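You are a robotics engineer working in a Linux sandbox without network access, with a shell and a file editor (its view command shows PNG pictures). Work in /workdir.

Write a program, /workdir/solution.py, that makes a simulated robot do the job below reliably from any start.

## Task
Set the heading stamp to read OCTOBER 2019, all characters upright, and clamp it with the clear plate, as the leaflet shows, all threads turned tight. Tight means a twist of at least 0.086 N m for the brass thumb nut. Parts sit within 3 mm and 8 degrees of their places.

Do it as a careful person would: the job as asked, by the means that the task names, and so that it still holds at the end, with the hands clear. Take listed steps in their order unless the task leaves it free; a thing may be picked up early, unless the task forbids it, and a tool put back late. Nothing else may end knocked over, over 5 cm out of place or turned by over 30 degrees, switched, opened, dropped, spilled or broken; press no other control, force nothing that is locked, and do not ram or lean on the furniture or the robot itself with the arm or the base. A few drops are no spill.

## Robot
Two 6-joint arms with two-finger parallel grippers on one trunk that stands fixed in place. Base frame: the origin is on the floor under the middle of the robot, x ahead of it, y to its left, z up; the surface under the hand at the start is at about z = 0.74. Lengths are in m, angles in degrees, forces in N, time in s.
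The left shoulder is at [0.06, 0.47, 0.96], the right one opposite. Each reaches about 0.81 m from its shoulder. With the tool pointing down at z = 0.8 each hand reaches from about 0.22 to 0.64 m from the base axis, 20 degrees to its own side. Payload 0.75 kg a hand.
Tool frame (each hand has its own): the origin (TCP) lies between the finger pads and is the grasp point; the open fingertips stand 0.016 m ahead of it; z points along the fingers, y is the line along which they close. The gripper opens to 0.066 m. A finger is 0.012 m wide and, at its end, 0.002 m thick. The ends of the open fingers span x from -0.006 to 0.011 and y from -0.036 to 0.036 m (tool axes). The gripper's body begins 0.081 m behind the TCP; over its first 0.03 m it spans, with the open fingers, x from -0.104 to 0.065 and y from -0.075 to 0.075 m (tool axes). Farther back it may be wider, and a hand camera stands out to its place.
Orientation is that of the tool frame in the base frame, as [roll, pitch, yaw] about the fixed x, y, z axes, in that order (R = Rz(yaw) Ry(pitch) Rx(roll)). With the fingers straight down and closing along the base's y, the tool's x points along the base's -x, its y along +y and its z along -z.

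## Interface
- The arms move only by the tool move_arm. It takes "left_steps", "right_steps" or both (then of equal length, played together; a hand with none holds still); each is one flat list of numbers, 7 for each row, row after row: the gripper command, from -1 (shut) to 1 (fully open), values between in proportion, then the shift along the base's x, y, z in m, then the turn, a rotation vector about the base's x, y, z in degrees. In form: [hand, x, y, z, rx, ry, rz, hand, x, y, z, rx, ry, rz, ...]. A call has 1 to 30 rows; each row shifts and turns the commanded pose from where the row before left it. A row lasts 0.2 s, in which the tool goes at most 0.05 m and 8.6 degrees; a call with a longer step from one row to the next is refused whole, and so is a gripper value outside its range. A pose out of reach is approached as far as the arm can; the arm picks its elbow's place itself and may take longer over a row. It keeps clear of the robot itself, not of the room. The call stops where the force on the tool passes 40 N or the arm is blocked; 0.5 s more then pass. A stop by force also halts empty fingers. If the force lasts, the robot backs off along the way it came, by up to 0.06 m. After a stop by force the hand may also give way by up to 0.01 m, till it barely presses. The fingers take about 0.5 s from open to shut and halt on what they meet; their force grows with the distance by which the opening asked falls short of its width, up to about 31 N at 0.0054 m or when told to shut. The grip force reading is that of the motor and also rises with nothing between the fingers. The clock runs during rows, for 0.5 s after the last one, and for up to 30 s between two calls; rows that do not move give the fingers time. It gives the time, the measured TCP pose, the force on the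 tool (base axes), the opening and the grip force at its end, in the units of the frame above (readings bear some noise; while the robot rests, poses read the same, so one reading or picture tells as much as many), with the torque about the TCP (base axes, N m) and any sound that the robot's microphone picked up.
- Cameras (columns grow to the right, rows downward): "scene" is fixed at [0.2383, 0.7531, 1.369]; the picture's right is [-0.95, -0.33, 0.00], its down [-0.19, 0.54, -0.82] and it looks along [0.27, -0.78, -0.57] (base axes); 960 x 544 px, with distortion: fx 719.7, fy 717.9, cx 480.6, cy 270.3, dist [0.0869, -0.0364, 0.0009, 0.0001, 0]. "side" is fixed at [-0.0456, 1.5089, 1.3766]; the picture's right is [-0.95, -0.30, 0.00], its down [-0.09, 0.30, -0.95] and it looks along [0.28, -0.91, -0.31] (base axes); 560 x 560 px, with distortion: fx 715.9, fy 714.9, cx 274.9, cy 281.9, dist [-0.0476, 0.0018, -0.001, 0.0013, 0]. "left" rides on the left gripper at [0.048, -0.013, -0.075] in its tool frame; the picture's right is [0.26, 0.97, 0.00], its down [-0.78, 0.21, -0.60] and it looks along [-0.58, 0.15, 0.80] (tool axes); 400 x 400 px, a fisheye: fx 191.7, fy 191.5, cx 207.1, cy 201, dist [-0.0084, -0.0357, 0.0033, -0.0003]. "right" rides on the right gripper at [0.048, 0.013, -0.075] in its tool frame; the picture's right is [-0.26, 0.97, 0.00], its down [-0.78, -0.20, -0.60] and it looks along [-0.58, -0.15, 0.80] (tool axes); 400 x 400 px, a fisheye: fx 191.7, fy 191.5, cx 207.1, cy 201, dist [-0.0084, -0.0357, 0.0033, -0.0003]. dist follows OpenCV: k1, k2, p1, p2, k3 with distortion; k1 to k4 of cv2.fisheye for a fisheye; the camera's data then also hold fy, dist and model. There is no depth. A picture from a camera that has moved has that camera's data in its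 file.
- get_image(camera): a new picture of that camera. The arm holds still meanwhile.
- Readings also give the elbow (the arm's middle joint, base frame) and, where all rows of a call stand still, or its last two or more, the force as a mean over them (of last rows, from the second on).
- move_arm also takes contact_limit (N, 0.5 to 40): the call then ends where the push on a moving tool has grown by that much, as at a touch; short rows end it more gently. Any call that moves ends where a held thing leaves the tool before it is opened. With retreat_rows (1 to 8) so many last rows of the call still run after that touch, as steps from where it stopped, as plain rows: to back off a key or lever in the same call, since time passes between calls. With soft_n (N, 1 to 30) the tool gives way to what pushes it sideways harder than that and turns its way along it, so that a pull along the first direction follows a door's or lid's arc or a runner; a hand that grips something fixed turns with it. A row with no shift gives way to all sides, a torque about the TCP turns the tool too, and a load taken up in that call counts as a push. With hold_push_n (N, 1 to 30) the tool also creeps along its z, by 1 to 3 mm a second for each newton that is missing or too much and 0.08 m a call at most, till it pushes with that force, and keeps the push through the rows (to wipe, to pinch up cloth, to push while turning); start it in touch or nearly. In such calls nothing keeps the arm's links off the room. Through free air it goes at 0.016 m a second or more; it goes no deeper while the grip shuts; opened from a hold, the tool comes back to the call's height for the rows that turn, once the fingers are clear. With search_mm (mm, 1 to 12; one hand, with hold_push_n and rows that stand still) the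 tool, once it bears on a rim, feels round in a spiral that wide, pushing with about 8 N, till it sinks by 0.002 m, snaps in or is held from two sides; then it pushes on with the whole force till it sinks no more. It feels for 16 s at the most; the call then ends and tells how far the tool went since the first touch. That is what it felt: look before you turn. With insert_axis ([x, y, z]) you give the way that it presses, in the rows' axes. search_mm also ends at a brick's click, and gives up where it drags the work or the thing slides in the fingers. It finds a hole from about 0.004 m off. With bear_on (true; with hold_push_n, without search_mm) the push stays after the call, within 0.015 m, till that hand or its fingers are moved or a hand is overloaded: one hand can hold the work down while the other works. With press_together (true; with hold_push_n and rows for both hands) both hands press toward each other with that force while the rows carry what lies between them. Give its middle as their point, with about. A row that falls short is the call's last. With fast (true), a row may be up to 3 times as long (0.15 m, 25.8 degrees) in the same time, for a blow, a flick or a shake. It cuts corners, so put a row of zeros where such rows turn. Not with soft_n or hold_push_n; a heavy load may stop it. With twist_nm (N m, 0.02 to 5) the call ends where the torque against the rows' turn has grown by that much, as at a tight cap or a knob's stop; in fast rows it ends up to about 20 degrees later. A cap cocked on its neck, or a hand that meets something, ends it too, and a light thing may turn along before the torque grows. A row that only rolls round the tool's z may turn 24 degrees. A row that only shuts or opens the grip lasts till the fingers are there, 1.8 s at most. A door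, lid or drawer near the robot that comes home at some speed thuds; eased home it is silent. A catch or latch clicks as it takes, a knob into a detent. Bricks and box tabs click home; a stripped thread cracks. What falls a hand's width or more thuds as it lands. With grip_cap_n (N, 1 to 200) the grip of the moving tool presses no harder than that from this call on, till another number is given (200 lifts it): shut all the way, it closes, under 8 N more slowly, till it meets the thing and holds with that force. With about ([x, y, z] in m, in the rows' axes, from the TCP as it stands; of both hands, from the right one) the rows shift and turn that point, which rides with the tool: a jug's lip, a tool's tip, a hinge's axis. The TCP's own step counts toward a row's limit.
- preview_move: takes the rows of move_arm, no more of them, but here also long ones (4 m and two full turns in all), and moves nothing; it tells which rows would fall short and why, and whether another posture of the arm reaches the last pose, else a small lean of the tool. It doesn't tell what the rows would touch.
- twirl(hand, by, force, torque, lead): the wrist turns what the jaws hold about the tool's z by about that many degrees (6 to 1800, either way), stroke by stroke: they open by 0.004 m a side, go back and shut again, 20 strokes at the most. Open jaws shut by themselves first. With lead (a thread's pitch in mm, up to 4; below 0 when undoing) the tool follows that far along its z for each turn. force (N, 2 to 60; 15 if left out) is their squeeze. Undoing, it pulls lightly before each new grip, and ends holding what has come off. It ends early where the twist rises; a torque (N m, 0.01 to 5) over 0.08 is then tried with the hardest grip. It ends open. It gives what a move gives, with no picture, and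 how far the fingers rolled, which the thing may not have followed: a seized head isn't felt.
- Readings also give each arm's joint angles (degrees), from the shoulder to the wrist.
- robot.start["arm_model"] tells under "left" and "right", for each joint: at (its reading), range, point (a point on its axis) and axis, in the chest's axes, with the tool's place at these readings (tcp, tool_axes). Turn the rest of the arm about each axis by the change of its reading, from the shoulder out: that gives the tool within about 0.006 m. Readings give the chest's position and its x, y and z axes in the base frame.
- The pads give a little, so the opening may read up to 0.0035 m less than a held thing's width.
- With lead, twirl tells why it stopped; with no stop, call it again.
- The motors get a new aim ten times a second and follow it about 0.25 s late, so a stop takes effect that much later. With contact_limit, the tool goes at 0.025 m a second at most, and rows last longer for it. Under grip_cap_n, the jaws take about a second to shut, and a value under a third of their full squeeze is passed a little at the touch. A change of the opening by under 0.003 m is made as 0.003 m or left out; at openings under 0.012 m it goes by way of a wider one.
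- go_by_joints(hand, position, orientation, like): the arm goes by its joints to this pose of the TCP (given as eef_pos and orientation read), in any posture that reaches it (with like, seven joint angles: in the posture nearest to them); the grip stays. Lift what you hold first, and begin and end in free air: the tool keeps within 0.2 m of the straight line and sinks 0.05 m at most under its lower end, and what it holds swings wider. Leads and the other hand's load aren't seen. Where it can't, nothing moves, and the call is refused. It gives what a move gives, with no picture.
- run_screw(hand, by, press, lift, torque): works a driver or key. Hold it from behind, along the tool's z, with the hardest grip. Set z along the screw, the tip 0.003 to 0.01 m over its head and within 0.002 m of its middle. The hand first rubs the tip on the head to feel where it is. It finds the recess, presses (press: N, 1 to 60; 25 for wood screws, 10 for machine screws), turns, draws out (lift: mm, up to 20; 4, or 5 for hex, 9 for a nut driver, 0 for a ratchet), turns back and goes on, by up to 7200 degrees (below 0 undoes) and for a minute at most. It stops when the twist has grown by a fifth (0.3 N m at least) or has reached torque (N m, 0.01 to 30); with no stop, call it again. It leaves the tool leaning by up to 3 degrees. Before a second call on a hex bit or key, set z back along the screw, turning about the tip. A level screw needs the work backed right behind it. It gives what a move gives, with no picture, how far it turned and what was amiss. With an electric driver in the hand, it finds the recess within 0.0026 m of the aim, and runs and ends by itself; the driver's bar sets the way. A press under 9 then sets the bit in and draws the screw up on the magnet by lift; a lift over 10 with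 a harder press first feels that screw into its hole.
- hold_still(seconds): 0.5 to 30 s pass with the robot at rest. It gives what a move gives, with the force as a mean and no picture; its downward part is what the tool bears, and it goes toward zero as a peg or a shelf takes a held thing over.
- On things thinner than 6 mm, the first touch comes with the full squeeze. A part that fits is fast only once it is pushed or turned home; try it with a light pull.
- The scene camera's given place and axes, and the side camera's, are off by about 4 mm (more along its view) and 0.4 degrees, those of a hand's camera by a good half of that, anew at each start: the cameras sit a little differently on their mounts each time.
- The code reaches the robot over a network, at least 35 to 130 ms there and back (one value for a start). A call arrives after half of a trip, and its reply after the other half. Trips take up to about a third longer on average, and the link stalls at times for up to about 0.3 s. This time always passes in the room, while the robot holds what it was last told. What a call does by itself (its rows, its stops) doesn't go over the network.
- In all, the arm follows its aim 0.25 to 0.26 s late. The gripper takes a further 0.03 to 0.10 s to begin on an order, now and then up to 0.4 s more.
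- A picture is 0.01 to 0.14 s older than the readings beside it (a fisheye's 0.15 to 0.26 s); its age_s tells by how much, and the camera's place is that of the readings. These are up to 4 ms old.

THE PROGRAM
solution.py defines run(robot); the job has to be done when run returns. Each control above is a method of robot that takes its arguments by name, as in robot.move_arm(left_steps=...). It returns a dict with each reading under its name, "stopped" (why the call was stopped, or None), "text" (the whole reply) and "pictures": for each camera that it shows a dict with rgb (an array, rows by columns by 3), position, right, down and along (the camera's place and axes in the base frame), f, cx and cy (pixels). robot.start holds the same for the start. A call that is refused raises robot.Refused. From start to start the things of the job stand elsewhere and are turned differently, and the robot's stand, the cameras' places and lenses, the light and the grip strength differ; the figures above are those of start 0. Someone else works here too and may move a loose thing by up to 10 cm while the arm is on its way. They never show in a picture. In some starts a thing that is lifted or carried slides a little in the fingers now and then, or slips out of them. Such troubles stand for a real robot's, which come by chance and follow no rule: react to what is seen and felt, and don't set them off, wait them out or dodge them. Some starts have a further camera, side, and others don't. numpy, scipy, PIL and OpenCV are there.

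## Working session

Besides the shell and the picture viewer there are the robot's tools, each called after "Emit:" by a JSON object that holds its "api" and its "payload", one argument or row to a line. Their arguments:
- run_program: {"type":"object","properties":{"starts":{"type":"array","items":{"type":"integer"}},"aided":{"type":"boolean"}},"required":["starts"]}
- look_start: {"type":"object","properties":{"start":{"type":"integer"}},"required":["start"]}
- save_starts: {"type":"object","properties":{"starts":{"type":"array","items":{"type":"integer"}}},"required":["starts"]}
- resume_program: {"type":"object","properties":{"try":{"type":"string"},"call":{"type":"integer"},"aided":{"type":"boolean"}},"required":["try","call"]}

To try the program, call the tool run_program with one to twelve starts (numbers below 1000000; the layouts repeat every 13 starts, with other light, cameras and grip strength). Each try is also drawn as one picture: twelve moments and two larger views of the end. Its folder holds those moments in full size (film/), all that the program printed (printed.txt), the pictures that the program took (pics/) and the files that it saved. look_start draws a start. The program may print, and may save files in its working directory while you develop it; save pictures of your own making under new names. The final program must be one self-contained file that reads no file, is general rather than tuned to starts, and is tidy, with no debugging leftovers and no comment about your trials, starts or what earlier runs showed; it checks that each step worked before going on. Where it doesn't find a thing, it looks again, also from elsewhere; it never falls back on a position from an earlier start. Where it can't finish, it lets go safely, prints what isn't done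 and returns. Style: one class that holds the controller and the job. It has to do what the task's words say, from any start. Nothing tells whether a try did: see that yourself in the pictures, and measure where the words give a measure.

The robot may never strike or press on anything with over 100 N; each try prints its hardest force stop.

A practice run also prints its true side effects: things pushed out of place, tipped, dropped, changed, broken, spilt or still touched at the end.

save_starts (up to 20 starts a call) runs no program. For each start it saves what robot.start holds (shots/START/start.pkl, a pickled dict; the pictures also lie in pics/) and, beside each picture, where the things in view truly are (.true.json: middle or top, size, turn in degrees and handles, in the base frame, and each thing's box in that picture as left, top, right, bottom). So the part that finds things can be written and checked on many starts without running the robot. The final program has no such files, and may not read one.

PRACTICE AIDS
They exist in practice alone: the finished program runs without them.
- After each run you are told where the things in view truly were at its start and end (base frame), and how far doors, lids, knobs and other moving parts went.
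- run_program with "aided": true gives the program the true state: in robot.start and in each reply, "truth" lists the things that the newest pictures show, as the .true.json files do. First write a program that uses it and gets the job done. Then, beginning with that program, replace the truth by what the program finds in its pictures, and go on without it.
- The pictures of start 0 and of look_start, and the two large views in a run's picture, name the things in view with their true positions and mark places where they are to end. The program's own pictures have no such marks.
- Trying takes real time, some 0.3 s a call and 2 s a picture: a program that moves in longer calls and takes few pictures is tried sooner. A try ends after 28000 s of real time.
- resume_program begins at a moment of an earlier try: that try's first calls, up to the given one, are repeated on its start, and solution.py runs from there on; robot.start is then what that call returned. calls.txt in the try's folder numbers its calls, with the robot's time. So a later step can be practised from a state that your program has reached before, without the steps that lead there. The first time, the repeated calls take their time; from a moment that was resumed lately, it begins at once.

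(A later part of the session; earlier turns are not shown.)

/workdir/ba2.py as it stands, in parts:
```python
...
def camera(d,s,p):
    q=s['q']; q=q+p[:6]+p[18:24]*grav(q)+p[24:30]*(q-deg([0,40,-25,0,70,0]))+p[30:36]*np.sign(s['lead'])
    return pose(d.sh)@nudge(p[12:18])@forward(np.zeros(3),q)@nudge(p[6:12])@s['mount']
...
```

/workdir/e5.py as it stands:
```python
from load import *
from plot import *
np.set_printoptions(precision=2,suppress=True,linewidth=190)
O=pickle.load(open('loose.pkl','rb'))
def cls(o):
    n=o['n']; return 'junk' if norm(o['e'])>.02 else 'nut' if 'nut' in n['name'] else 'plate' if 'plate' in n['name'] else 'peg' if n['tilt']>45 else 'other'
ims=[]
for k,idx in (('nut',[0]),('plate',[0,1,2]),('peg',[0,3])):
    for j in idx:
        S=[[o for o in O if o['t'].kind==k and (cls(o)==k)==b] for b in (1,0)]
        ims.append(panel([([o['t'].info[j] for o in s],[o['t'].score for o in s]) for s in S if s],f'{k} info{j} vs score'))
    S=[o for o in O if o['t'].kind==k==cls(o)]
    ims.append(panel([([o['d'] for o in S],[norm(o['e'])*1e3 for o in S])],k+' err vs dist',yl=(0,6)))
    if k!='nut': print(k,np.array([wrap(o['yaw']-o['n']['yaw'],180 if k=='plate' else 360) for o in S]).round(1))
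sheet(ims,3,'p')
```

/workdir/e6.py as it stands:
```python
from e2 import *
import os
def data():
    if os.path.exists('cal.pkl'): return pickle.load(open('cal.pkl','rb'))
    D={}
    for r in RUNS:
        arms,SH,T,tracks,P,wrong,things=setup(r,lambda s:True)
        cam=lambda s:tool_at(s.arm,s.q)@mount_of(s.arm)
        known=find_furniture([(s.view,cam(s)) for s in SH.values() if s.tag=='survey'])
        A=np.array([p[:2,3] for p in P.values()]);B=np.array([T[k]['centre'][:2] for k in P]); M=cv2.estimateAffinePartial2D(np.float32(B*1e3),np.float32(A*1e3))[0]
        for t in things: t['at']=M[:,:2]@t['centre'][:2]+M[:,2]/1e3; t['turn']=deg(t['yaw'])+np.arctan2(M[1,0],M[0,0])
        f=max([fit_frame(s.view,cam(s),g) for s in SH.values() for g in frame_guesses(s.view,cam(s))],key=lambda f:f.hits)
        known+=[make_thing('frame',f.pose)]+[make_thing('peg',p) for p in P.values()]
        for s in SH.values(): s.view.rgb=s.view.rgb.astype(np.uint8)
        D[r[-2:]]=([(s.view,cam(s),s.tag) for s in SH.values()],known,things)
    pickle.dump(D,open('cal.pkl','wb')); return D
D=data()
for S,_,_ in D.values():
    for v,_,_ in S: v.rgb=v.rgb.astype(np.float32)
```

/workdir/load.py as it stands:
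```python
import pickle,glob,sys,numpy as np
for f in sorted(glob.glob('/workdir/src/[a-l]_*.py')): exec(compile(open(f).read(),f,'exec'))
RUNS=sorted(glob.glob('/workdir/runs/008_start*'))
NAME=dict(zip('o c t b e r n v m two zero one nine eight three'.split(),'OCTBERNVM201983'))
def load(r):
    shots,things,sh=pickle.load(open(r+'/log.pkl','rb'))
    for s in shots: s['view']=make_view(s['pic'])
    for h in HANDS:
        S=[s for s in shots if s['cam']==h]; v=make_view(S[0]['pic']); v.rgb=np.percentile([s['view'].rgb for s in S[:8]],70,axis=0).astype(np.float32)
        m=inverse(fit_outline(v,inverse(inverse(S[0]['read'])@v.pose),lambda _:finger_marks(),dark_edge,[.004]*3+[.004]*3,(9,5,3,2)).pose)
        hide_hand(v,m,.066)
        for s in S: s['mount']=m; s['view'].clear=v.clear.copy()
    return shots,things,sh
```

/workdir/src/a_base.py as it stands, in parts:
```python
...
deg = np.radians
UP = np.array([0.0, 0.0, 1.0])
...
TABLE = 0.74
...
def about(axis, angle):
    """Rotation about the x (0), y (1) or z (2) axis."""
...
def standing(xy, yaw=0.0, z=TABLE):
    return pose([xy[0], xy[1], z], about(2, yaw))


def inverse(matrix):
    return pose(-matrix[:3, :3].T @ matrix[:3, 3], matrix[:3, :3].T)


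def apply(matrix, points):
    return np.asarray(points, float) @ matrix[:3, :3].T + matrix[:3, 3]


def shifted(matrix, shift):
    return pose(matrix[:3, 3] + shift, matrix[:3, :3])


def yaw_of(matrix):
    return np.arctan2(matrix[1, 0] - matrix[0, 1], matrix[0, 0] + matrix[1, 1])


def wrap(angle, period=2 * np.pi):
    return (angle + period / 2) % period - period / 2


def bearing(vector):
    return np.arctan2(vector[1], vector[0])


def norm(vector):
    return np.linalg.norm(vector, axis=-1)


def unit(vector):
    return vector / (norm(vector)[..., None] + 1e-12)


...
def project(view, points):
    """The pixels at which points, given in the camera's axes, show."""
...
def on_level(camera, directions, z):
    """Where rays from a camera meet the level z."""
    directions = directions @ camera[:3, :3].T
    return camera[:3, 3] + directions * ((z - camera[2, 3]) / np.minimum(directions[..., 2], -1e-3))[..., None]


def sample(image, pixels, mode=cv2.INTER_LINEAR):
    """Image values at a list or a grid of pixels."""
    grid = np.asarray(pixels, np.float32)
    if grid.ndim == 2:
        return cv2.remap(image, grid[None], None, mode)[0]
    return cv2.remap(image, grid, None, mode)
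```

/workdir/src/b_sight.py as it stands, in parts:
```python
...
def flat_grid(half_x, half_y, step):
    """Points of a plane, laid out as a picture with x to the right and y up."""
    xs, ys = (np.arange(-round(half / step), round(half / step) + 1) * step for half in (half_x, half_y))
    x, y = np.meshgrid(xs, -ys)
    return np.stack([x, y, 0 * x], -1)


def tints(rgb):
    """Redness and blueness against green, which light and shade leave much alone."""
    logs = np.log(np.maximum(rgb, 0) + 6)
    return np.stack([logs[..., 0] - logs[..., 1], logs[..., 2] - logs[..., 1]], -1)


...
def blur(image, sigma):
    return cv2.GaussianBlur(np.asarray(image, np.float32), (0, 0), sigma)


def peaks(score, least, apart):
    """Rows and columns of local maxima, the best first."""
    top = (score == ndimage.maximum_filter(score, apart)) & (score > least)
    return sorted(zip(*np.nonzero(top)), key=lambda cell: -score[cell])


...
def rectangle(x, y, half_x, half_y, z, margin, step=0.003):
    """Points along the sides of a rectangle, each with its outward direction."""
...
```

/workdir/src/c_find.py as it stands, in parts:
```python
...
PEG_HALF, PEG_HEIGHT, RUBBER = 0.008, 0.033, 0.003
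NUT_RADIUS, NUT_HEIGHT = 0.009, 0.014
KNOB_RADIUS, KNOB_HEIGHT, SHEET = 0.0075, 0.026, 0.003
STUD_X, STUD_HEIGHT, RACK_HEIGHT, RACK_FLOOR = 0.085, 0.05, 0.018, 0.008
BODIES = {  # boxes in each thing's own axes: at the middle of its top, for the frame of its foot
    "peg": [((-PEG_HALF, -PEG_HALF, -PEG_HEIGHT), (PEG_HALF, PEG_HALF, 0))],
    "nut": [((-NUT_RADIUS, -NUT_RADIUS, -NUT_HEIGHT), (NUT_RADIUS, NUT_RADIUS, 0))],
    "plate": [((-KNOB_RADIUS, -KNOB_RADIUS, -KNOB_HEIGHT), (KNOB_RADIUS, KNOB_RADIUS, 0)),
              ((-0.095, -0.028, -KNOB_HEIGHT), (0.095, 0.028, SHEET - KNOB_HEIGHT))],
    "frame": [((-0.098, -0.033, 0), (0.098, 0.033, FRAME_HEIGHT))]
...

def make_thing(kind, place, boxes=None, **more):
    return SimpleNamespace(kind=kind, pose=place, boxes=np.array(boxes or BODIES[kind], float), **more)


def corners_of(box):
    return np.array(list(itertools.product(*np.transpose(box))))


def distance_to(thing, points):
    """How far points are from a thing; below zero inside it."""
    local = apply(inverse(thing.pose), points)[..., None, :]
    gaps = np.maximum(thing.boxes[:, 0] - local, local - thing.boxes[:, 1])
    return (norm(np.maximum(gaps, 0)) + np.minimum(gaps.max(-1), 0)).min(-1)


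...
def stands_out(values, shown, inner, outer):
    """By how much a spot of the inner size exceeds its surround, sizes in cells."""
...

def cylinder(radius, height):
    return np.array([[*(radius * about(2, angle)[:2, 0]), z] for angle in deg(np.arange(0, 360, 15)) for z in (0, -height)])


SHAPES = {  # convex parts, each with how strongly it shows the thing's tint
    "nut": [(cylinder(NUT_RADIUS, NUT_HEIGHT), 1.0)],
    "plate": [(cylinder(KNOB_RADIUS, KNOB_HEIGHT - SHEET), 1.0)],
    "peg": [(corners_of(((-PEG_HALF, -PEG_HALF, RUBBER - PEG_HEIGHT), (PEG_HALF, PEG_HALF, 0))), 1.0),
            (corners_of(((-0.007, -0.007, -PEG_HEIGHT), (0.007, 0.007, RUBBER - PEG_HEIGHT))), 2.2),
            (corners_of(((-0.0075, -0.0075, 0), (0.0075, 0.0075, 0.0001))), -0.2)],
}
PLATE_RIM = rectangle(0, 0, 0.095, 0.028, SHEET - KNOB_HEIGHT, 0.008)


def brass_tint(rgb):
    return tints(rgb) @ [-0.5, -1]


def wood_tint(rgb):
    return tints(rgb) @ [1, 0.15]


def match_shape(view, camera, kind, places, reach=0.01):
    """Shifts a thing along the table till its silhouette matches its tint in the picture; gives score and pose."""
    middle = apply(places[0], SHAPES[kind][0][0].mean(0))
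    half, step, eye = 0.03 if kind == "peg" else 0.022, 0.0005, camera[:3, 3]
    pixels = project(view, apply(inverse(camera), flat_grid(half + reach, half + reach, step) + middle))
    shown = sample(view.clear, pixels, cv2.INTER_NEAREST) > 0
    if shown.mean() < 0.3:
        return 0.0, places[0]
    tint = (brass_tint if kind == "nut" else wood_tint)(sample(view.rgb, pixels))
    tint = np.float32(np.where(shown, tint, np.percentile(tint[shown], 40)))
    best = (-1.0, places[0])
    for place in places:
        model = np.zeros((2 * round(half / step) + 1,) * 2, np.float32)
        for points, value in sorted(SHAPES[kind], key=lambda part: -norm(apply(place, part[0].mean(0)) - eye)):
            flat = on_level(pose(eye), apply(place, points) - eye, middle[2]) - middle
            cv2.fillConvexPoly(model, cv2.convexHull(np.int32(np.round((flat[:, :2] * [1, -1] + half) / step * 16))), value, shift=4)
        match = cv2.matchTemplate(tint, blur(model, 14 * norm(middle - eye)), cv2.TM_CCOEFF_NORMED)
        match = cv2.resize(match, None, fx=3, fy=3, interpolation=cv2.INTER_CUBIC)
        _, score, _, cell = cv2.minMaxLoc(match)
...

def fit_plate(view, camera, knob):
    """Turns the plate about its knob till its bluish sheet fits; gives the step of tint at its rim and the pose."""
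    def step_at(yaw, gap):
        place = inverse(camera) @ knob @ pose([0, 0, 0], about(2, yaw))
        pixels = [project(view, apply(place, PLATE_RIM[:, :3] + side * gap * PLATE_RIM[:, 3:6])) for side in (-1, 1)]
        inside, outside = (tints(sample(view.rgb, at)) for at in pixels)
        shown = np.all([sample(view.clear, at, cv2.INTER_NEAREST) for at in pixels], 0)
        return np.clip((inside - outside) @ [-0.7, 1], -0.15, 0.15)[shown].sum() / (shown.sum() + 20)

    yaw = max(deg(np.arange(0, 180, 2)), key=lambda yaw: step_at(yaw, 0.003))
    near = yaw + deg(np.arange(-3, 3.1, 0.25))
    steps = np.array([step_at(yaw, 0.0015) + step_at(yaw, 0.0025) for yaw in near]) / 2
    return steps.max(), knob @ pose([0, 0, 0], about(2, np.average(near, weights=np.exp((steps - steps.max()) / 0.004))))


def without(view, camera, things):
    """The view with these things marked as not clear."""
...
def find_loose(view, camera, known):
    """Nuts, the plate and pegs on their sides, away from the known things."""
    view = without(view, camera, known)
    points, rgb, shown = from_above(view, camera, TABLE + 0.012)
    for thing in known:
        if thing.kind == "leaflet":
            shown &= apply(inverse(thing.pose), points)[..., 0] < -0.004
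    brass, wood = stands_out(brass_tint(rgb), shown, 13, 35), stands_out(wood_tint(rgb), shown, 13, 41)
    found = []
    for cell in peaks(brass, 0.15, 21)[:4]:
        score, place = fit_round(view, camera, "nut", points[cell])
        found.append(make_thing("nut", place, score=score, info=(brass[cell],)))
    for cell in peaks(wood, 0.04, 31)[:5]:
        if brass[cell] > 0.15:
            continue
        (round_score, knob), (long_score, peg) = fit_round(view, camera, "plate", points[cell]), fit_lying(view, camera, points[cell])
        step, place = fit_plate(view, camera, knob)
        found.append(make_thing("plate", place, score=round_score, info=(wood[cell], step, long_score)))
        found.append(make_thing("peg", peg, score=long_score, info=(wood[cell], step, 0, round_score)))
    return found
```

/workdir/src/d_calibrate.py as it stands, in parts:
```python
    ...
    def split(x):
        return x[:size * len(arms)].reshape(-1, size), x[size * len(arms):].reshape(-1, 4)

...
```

View /workdir/view/p.png

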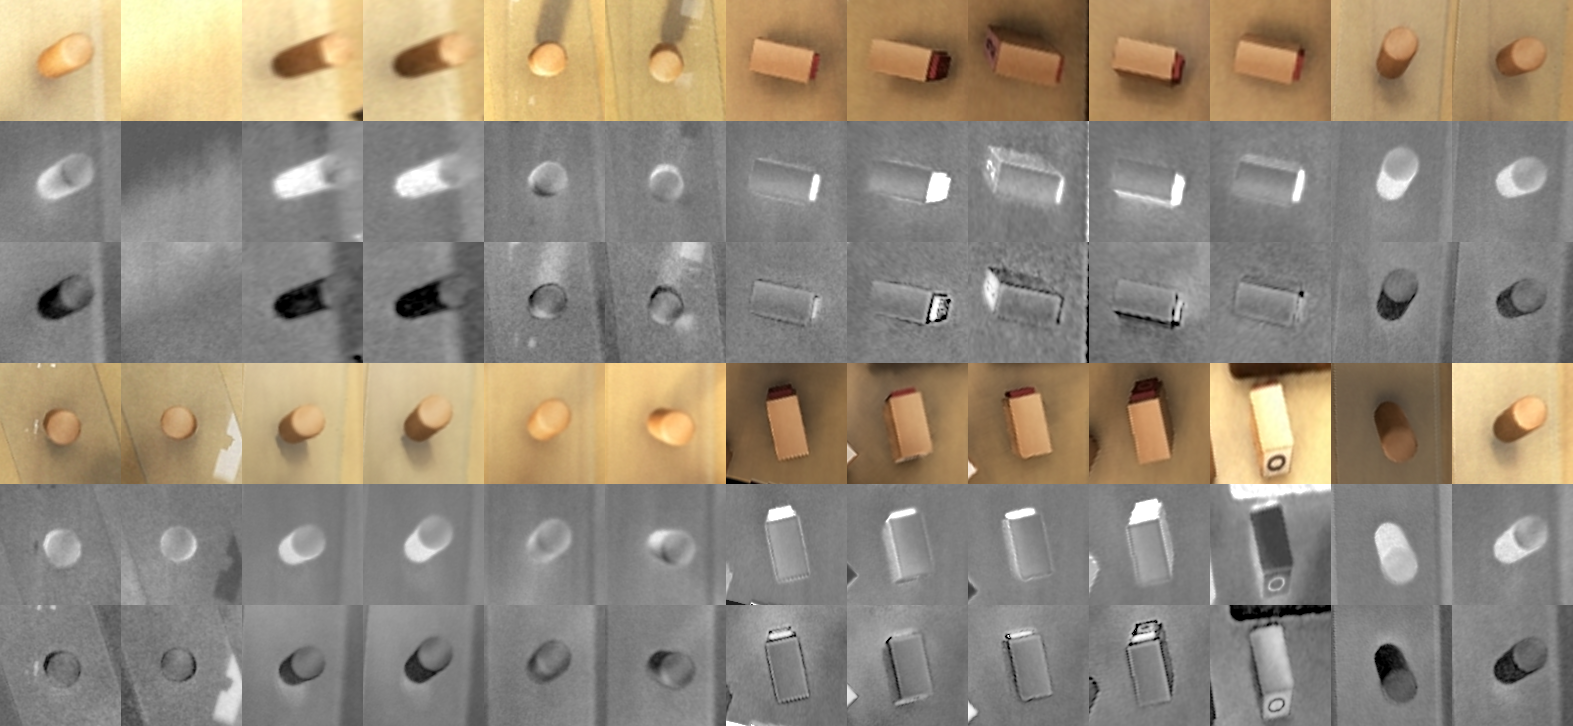

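```bash
cd /workdir; python3 - <<'E'
p='/workdir/src/c_find.py'; s=open(p).read()
i=s.index("def cylinder(radius, height):"); j=s.index("def fit_plate(")
s=s[:i]+'''def cylinder(radius, height):
    ring = np.array([radius * about(2, angle)[:, 0] for angle in deg(np.arange(0, 360, 15))])
    return [np.vstack([ring, ring - UP * height]), ring]


SHAPES = {  # convex parts of even colour
    "nut": cylinder(NUT_RADIUS, NUT_HEIGHT),
    "plate": cylinder(KNOB_RADIUS, KNOB_HEIGHT - SHEET),
    "peg": [corners_of(box) for box in (
        ((-PEG_HALF, -PEG_HALF, RUBBER - PEG_HEIGHT), (PEG_HALF, PEG_HALF, 0)),
        ((-PEG_HALF, -PEG_HALF, RUBBER - PEG_HEIGHT), (-PEG_HALF, PEG_HALF, 0)),
        ((-0.007, -0.007, -PEG_HEIGHT), (0.007, 0.007, RUBBER - PEG_HEIGHT)),
        ((-0.0075, -0.0075, 0), (0.0075, 0.0075, 0)))],
}
PLATE_RIM = rectangle(0, 0, 0.095, 0.028, SHEET - KNOB_HEIGHT, 0.008)


def paint_shape(kind, place, eye, middle, half, step):
    """One layer for each part of a thing, as the eye sees it on a level grid round a middle."""
    parts = SHAPES[kind]
    canvas = np.zeros((4 * round(half / step) + 1,) * 2, np.uint8)
    for k in sorted(range(len(parts)), key=lambda k: -norm(apply(place, parts[k].mean(0)) - eye) * (k != 1)):
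        flat = on_level(pose(eye), apply(place, parts[k]) - eye, middle[2]) - middle
        cells = np.round((flat[:, :2] * [1, -1] + half) / step * 32)
        cv2.fillConvexPoly(canvas, cv2.convexHull(np.int32(cells)), k + 1, shift=4)
    return [blur(canvas == k + 1, 0.007 * norm(middle - eye) / step)[::2, ::2] for k in range(len(parts))]


def match_shape(view, camera, kind, places, reach, step):
    """Shifts a thing along the table till its parts explain most of the picture's fine detail."""
    middle, eye = apply(places[0], SHAPES[kind][0].mean(0)), camera[:3, 3]
    half, coarse = 0.028 if kind == "peg" else 0.02, 0.004 / step
    pixels = project(view, apply(inverse(camera), flat_grid(half + reach, half + reach, step) + middle))
    shown = np.float32(sample(view.clear, pixels, cv2.INTER_NEAREST))[..., None]
    rgb = sample(view.rgb, pixels)
    looks = np.dstack([tints(rgb), np.log(rgb[..., 1] + 6)]) * [1.5, 1, 0.6] * shown
    detail = np.float32((looks - blur(looks, coarse) / (blur(shown, coarse)[..., None] + 1e-6)) * shown)
    best = SimpleNamespace(gain=-1.0)
    for place in places:
        layers = np.array([layer - blur(layer, coarse) for layer in paint_shape(kind, place, eye, middle, half, step)])
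        sums = np.array([[cv2.matchTemplate(channel, layer, cv2.TM_CCORR) for channel in cv2.split(detail)] for layer in layers])
        overlap = np.einsum("ixy,jxy->ij", layers, layers) + 1e-6 / step ** 2 * np.eye(len(layers))
        colours = np.einsum("ij,jcxy->icxy", np.linalg.inv(overlap), sums)
        gains = (colours * sums).sum((0, 1))
        fine = cv2.resize(gains, None, fx=3, fy=3, interpolation=cv2.INTER_CUBIC)
        _, gain, _, cell = cv2.minMaxLoc(fine)
        if gain > best.gain:
            column, row = np.array(cell) // 3
            near = blur(np.abs(layers).sum(0) > 0.1, 1) > 0.1
            window = detail[row:row + len(near), column:column + len(near)]
            best = SimpleNamespace(
                gain=gain, score=gain / (np.sum(window[near] ** 2) + 1e-6), colours=colours[:, :, row, column] / [1.5, 1, 0.6],
                pose=shifted(place, [*((np.array(cell) - (len(fine) - 1) / 2) * step / 3 * [1, -1]), 0]),
                shown=shown[row:row + len(near), column:column + len(near)][near].mean())
    return best


def lying(middle, heading):
    """The pose of a peg on its side whose label faces the heading."""
    return standing(middle, heading, TABLE + PEG_HALF) @ pose([0, 0, 0], about(1, np.pi / 2)) @ pose([0, 0, 0.015])


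def fit_lying(view, camera, xy):
    fit = match_shape(view, camera, "peg", [lying(xy, heading) for heading in deg(np.arange(0, 360, 10))], 0.014, 0.001)
    headings = bearing(fit.pose[:3, 2]) + deg(np.arange(-8, 9, 2))
    return match_shape(view, camera, "peg", [lying(apply(fit.pose, [0, 0, -0.015]), heading) for heading in headings], 0.002, 0.0005)


def fit_round(view, camera, kind, xy):
    place = standing(xy, z=TABLE + (NUT_HEIGHT if kind == "nut" else KNOB_HEIGHT))
    return match_shape(view, camera, kind, [match_shape(view, camera, kind, [place], 0.008, 0.001).pose], 0.002, 0.0005)


'''+s[j:]
i=s.index("    brass, wood = stands_out(")
s=s[:i]+'''    brass, wood = stands_out(tints(rgb) @ [-0.5, -1], shown, 13, 35), stands_out(tints(rgb) @ [1, 0.15], shown, 13, 41)
    found = []
    for cell in peaks(brass, 0.15, 21)[:4]:
        fit = fit_round(view, camera, "nut", points[cell])
        found.append(make_thing("nut", fit.pose, score=fit.score, info=(brass[cell],fit.shown)))
    for cell in peaks(wood, 0.04, 31)[:5]:
        if brass[cell] > 0.3:
            continue
        knob, peg = fit_round(view, camera, "plate", points[cell]), fit_lying(view, camera, points[cell])
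        step, place = fit_plate(view, camera, knob.pose)
        found.append(make_thing("plate", place, score=knob.score, info=(knob.colours[1,0], step, knob.gain/peg.gain,knob.shown)))
        found.append(make_thing("peg", peg.pose, score=peg.score, info=(peg.colours[2,0], step, 0, knob.gain/peg.gain,peg.shown)))
    return found
'''
open(p,'w').write(s)
E
cat > e4.py <<'E'
from e6 import *
import multiprocessing as mp
cv2.setNumThreads(1)
def work(r):
    S,known,things=D[r]; out=[]; t0=time.time()
    for i,(v,C,tag) in enumerate(S):
        for t in find_loose(v,C,known):
            c=apply(t.pose,[0,0,-.0165*(t.kind=='peg')])[:2]; n=min(things,key=lambda x:norm(c-x['at']))
            out.append(dict(r=r,i=i,t=t,n=n,e=c-n['at'],d=norm(t.pose[:3,3]-C[:3,3]),yaw=np.degrees(bearing(t.pose[:3,2]) if t.kind=='peg' else yaw_of(t.pose)-n['turn'])+n['yaw']))
    print(r,round((time.time()-t0)/len(S),2),end='; ',flush=True)
    return out
with mp.Pool(2) as p: pickle.dump(sum(p.map(work,list(D)),[]),open('loose.pkl','wb'))
E
OMP_NUM_THREADS=1 python3 e4.py; python3 e5.py
```

```text
26 0.58; 27 0.98; 30 0.54; 31 0.4; 32 0.27; 38 0.39; 34 0.42; plate [ 0.3 -0.3 -5.7  3.1  0.3 -0.2 -1.7 -0.3  0.3 -0.9  0.4 -0.7 -0.9  5.9 -0.8 -0.5  0.   0.2  0.6  0.3  0.2  0.1  0.2  0.2  2.1 -0.  -0.1 -0.4 -0.1 -0.5 -0.3 -0.9 -2.5 -1.4  0.6 -0.   0.2
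  0.3 -0.6  0.3 12.1 -0.1  0.1 -0.1  0.1 -3.3  2.   1.1  4.6 -3.9  4.6  1.   2.   1.7  0.2 -9.2 -0.  -0.1  0.1  0.6  0.4 12.5 -0.1  0.  -0.   0. ]
peg [-160. -160. -158. -154. -160. -158.  176.  168.  168.  168.  168.   82.  -12.  -12.  -12.  -18.  168.  168.  168.  168.  168.  106.  102.  102.  -78.  -78.  104.  -78.  -78.  -78.  -78.
  -78.  -78.  102.  102.  102.  -78.  -78.  -74.  -78.  -78. -160.  -72.  -78.  -78.  -78.  -78.  -78.  -80.  -78.  -78.]
```

View /workdir/view/p.png

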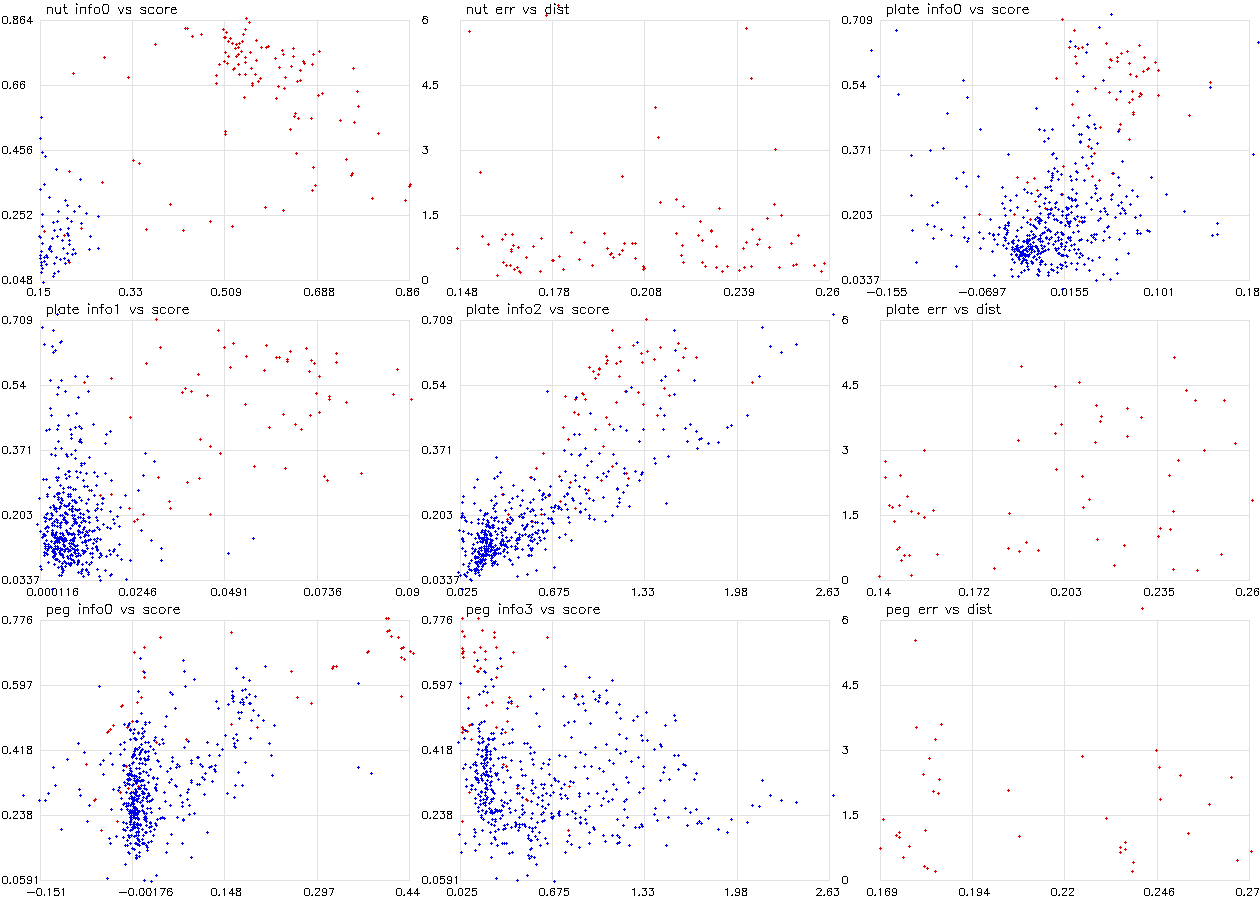

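```bash
cd /workdir; cat > t.py <<'E'
exec(open('e5.py').read().split('ims=[]')[0])
for o in O:
    t=o['t']
    if t.kind=='peg' and (cls(o)=='peg' and o['r']!='38' or cls(o)!='peg' and t.score>.55 and t.info[0]>.15): print(o['r'],o['i'],cls(o),o['n']['name'][:12],'d%.2f'%o['d'],'s%.2f'%t.score,np.array(t.info),(o['e']*1e3).round(1),round(o['yaw']))
E
python3 t.py
```

```text
26 27 plate clear clamp  d0.26 s0.58 [0.18 0.05 0.   0.61 1.  ] [-6.4 10.7] 228
27 4 plate clear clamp  d0.29 s0.58 [0.18 0.05 0.   1.05 0.72] [-9.6 -8.5] -39
27 5 plate clear clamp  d0.26 s0.61 [0.19 0.05 0.   1.1  0.96] [  5.  -11.3] 29
27 7 junk letter m peg d0.23 s0.60 [0.36 0.02 0.   0.03 0.9 ] [ 34.2 -22. ] -268
27 17 peg figure nine  d0.24 s0.73 [0.04 0.01 0.   0.27 0.99] [ 0.9 -6.2] -141
27 22 peg figure nine  d0.22 s0.63 [0.26 0.   0.   0.15 0.98] [ 2.3 -1.6] -141
27 23 peg figure nine  d0.27 s0.55 [0.29 0.01 0.   0.39 0.35] [1.1 2.1] -139
27 29 junk letter m peg d0.19 s0.64 [0.17 0.02 0.   0.29 0.86] [-11. -26.] 0
27 40 peg figure nine  d0.18 s0.56 [0.43 0.01 0.   0.84 0.59] [ 3.  -1.2] -135
27 44 peg figure nine  d0.17 s0.56 [0.26 0.01 0.   0.09 1.  ] [1.3 0.5] -141
27 45 peg figure nine  d0.18 s0.65 [0.33 0.01 0.   0.32 1.  ] [ 1.4 -1.5] -139
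30 17 peg figure two p d0.25 s0.50 [-0.    0.    0.    0.36  0.26] [ 2.3 -0.7] 254
30 18 peg figure two p d0.24 s0.70 [0.44 0.01 0.   0.28 0.99] [-0.7  0. ] 246
30 18 peg figure two p d0.24 s0.70 [0.43 0.01 0.   0.04 0.99] [-0.9 -0.1] 246
30 21 peg figure two p d0.24 s0.75 [0.41 0.   0.   0.18 1.  ] [-0.5  0.4] 246
30 21 peg figure two p d0.24 s0.75 [0.41 0.   0.   0.04 1.  ] [-0.5  0.5] 246
30 22 peg figure two p d0.26 s0.32 [0.01 0.   0.   0.79 1.  ] [-10.   -6.3] 160
30 34 plate clear clamp  d0.23 s0.57 [0.16 0.06 0.   0.75 0.73] [14.5 -7.7] -127
30 38 plate clear clamp  d0.23 s0.57 [0.2  0.07 0.   0.89 1.  ] [12.3 10. ] -53
30 40 peg figure two p d0.18 s0.31 [-0.01  0.01  0.    0.43  0.33] [-2.5  1.2] 66
30 41 peg figure two p d0.19 s0.54 [-0.02  0.    0.    0.43  0.91] [-3.5  0.6] 66
30 41 peg figure two p d0.19 s0.54 [-0.02 -0.    0.    0.21  0.91] [-3.5  0.6] 66
30 42 peg figure two p d0.25 s0.22 [-0.03  0.    0.    0.04  0.12] [-2.2  2.1] 60
30 43 peg figure two p d0.17 s0.78 [0.41 0.   0.   0.15 1.  ] [-0.9  0.3] 246
30 43 peg figure two p d0.17 s0.78 [0.41 0.   0.   0.04 1.  ] [-1.1  0.1] 246
30 44 peg figure two p d0.17 s0.64 [0.32 0.   0.   0.17 0.93] [-1.   0.4] 246
30 44 peg figure two p d0.17 s0.65 [0.32 0.01 0.   0.13 0.93] [-1.   0.4] 246
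30 45 peg figure two p d0.21 s0.55 [0.01 0.01 0.   0.26 0.81] [-0.9  0.5] 246
31 26 plate clear clamp  d0.27 s0.62 [0.18 0.05 0.   0.93 1.  ] [ 9.3 -9.8] -117
31 34 plate clear clamp  d0.27 s0.56 [0.18 0.02 0.   0.98 1.  ] [-14.6   9.1] 67
32 8 plate clear clamp  d0.26 s0.58 [0.16 0.07 0.   0.96 1.  ] [  7.4 -14. ] -151
32 31 plate clear clamp  d0.27 s0.55 [0.16 0.04 0.   1.   0.83] [13.2  9.9] -53
34 39 plate clear clamp  d0.27 s0.57 [0.16 0.03 0.   0.52 1.  ] [-6.  11.1] 80
38 8 plate clear clamp  d0.24 s0.57 [0.16 0.09 0.   1.01 1.  ] [  6.3 -12.7] -152
38 9 plate clear clamp  d0.17 s0.56 [0.18 0.11 0.   1.01 1.  ] [  6.7 -12.7] -150
38 10 plate clear clamp  d0.22 s0.56 [0.16 0.07 0.   0.83 1.  ] [13.8 -6.6] -114
38 34 plate clear clamp  d0.26 s0.65 [0.21 0.08 0.   0.77 1.  ] [11.1 11.6] -40
38 41 plate clear clamp  d0.18 s0.57 [0.19 0.08 0.   0.84 0.99] [11.9  7.2] -54
```

```bash
cd /workdir; cat > t.py <<'E'
from e6 import *
import load
for kind,name,top,opts in (('plate','plate',.026,[(.0075,.023),(.008,.023),(.0085,.023),(.008,.02),(.008,.026)]),('nut','nut',.014,[(.0085,.014),(.009,.014),(.0095,.014)])):
  for R,H in opts:
    SHAPES[kind]=cylinder(R,H); E=[]
    for r,(S,known,things) in D.items():
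      if r in('26','27'): continue
      for t in things:
        if name not in t['name']: continue
        c=np.array([*t['at'],.74+top]); F=[]
        for v,C,tag in S:
            if norm(C[:3,3]-c)>.22: continue
            f=fit_round(without(v,C,known),C,kind,c)
            if f.shown>.95: u=unit(c[:2]-C[:2,3]); e=(f.pose[:2,3]-c[:2])*1e3; F.append((f.score,e@u,*e,norm(c[:2]-C[:2,3])/(C[2,3]-c[2])))
        if F: F=np.array(F); F[:,2:4]-=np.median(F[:,2:4],0); E+=list(F)
    E=np.array(E); print(kind,R,H,len(E),'score %.3f'%E[:,0].mean(),'radial',np.polyfit(E[:,4],E[:,1],1),'scatter',E[:,2:4].std(0))
E
python3 t.py
```

```text
plate 0.0075 0.023 31 score 0.502 radial [ 1.53 -0.36] scatter [1.07 0.98]
plate 0.008 0.023 30 score 0.508 radial [ 3.88 -0.79] scatter [0.98 1.45]
plate 0.0085 0.023 30 score 0.470 radial [ 4.53 -0.49] scatter [1.03 1.86]
plate 0.008 0.02 30 score 0.613 radial [ 1.16 -0.16] scatter [0.62 0.64]
plate 0.008 0.026 30 score 0.441 radial [ 6.52 -1.29] scatter [1.42 2.49]
nut 0.0085 0.014 32 score 0.724 radial [ 0.27 -0.58] scatter [0.98 0.56]
nut 0.009 0.014 32 score 0.737 radial [ 0.77 -0.54] scatter [0.94 0.5 ]
nut 0.0095 0.014 32 score 0.678 radial [ 1.78 -0.89] scatter [1.17 0.6 ]
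```

```bash
cd /workdir; sed -i "s/\[(.0075,.023),(.008,.023),(.0085,.023),(.008,.02),(.008,.026)\]/[(.008,.021),(.008,.02),(.008,.019),(.008,.018),(.0076,.02),(.0076,.019)]/; s/\[(.0085,.014),(.009,.014),(.0095,.014)\]/[(.0088,.014),(.0088,.013),(.009,.012)]/" t.py; python3 t.py
```

```text
plate 0.008 0.021 30 score 0.578 radial [ 2.1  -0.44] scatter [0.67 0.85]
plate 0.008 0.02 30 score 0.613 radial [ 1.16 -0.16] scatter [0.62 0.64]
plate 0.008 0.019 30 score 0.643 radial [ 0.55 -0.07] scatter [0.55 0.49]
plate 0.008 0.018 30 score 0.663 radial [ 0.07 -0.04] scatter [0.55 0.46]
plate 0.0076 0.02 30 score 0.629 radial [ 0.77 -0.44] scatter [0.61 0.47]
plate 0.0076 0.019 30 score 0.660 radial [ 0.29 -0.38] scatter [0.6 0.5]
nut 0.0088 0.014 32 score 0.741 radial [ 0.64 -0.58] scatter [0.97 0.5 ]
nut 0.0088 0.013 32 score 0.757 radial [-0.11 -0.46] scatter [0.98 0.54]
nut 0.009 0.012 32 score 0.767 radial [-0.62 -0.34] scatter [1.06 0.62]
```

```bash
cd /workdir; python3 - <<'E'
p='/workdir/src/c_find.py'; s=open(p).read()
s=s.replace("KNOB_RADIUS, KNOB_HEIGHT, SHEET = 0.0075, 0.026, 0.003","KNOB_RADIUS, KNOB_HEIGHT, SHEET = 0.008, 0.026, 0.006")
s=s.replace('''    "nut": cylinder(NUT_RADIUS, NUT_HEIGHT),
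    "plate": cylinder(KNOB_RADIUS, KNOB_HEIGHT - SHEET),''','''    "nut": cylinder(0.0088, 0.0133),
    "plate": cylinder(0.0078, 0.0183),''')
i=s.index("    for cell in peaks(brass, 0.15, 21)[:4]:")
s=s[:i]+'''    for cell in peaks(brass, 0.22, 21)[:3]:
        fit = fit_round(view, camera, "nut", points[cell])
        if fit.score > 0.55 and fit.shown > 0.8:
            found.append(make_thing("nut", fit.pose))
    for cell in peaks(wood, 0.045, 31)[:5]:
        if brass[cell] > 0.3 or any(distance_to(thing, points[cell]) < 0.01 for thing in found if thing.kind != "plate"):
            continue
        knob, peg = fit_round(view, camera, "plate", points[cell]), fit_lying(view, camera, points[cell])
        if knob.gain > 0.55 * peg.gain:
            step, place = fit_plate(view, camera, knob.pose)
            if knob.score > 0.35 and knob.shown > 0.8 and step > 0.025:
                found.append(make_thing("plate", place))
        elif peg.score > 0.48 and peg.shown > 0.8:
            found.append(make_thing("peg", peg.pose, sure=peg.colours[2, 0] > 0.24))
    return found
'''
s=s.replace('''    return SimpleNamespace(kind=kind, pose=place, boxes=np.array(boxes or BODIES[kind], float), **more)''','''    return Thing(kind=kind, pose=place, boxes=np.array(boxes or BODIES[kind], float),
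                 **{"glyph": None, "sure": True, "sightings": [], "distance": 1.0, **more})''')
s=s.replace('''def make_thing(''','''class Thing(SimpleNamespace):
    __eq__, __hash__ = object.__eq__, object.__hash__


def make_thing(''',1)
open(p,'w').write(s)
E
OMP_NUM_THREADS=1 python3 e4.py; cat > t.py <<'E'
exec(open('e5.py').read().split('ims=[]')[0])
from collections import Counter
print(Counter((o['r'],o['t'].kind,cls(o),o['t'].sure) for o in O))
for k in('nut','plate','peg'):
    S=[o for o in O if o['t'].kind==k==cls(o) and o['t'].sure and o['r']!='27']; print(k,np.percentile([norm(o['e'])*1e3 for o in S],[50,90,100]))
print(np.array([wrap(o['yaw']-o['n']['yaw'],180) for o in O if o['t'].kind=='plate']))
E
python3 t.py; cat runs/008_start34/calls.txt | head -8; grep -i -m3 "stop" runs/008_start34/calls.txt
```

```text
26 0.5; 27 0.84; 30 0.38; 32 0.19; 31 0.28; 34 0.33; 38 0.32; Counter({('31', 'nut', 'nut', True): 16, ('27', 'peg', 'junk', np.False_): 13, ('30', 'nut', 'nut', True): 13, ('38', 'nut', 'nut', True): 13, ('27', 'nut', 'nut', True): 12, ('34', 'nut', 'nut', True): 12, ('26', 'plate', 'plate', True): 10, ('31', 'plate', 'plate', True): 10, ('32', 'plate', 'plate', True): 9, ('26', 'nut', 'nut', True): 8, ('30', 'plate', 'plate', True): 8, ('38', 'plate', 'plate', True): 8, ('32', 'nut', 'nut', True): 6, ('30', 'peg', 'peg', np.True_): 4, ('38', 'peg', 'peg', np.False_): 4, ('38', 'peg', 'peg', np.True_): 4, ('27', 'plate', 'plate', True): 3, ('27', 'peg', 'peg', np.True_): 3, ('34', 'plate', 'plate', True): 3, ('30', 'peg', 'peg', np.False_): 2, ('34', 'peg', 'plate', np.False_): 2, ('27', 'peg', 'junk', np.True_): 1, ('27', 'peg', 'peg', np.False_): 1})
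nut [0.64 1.15 6.31]
plate [1.02 2.3  4.8 ]
peg [0.72 0.99 1.04]
[-0.09 -0.17  1.1   0.15 -0.29 -0.82 -0.47 -0.03 -0.01  0.76 -0.7  -0.82 -0.53  0.15  0.22  0.28  0.09  0.19  0.16  0.15  0.22 -0.09  0.41 -0.37 -0.28 -0.42 -0.36 -0.48 -0.42 -0.34  0.05
  0.04 -0.15 -0.18 -0.51  0.02  0.15 -0.12 -0.31 -0.17  0.16  0.3   0.47  0.11 -0.01 -0.03  0.16 -0.08 -0.17 -0.19 -0.29]
1 2.5 s move_arm
2 4.7 s move_arm
3 4.8 s get_image
4 6.7 s move_arm
5 6.8 s get_image
6 8.8 s move_arm
7 8.8 s get_image
8 10.8 s move_arm
```

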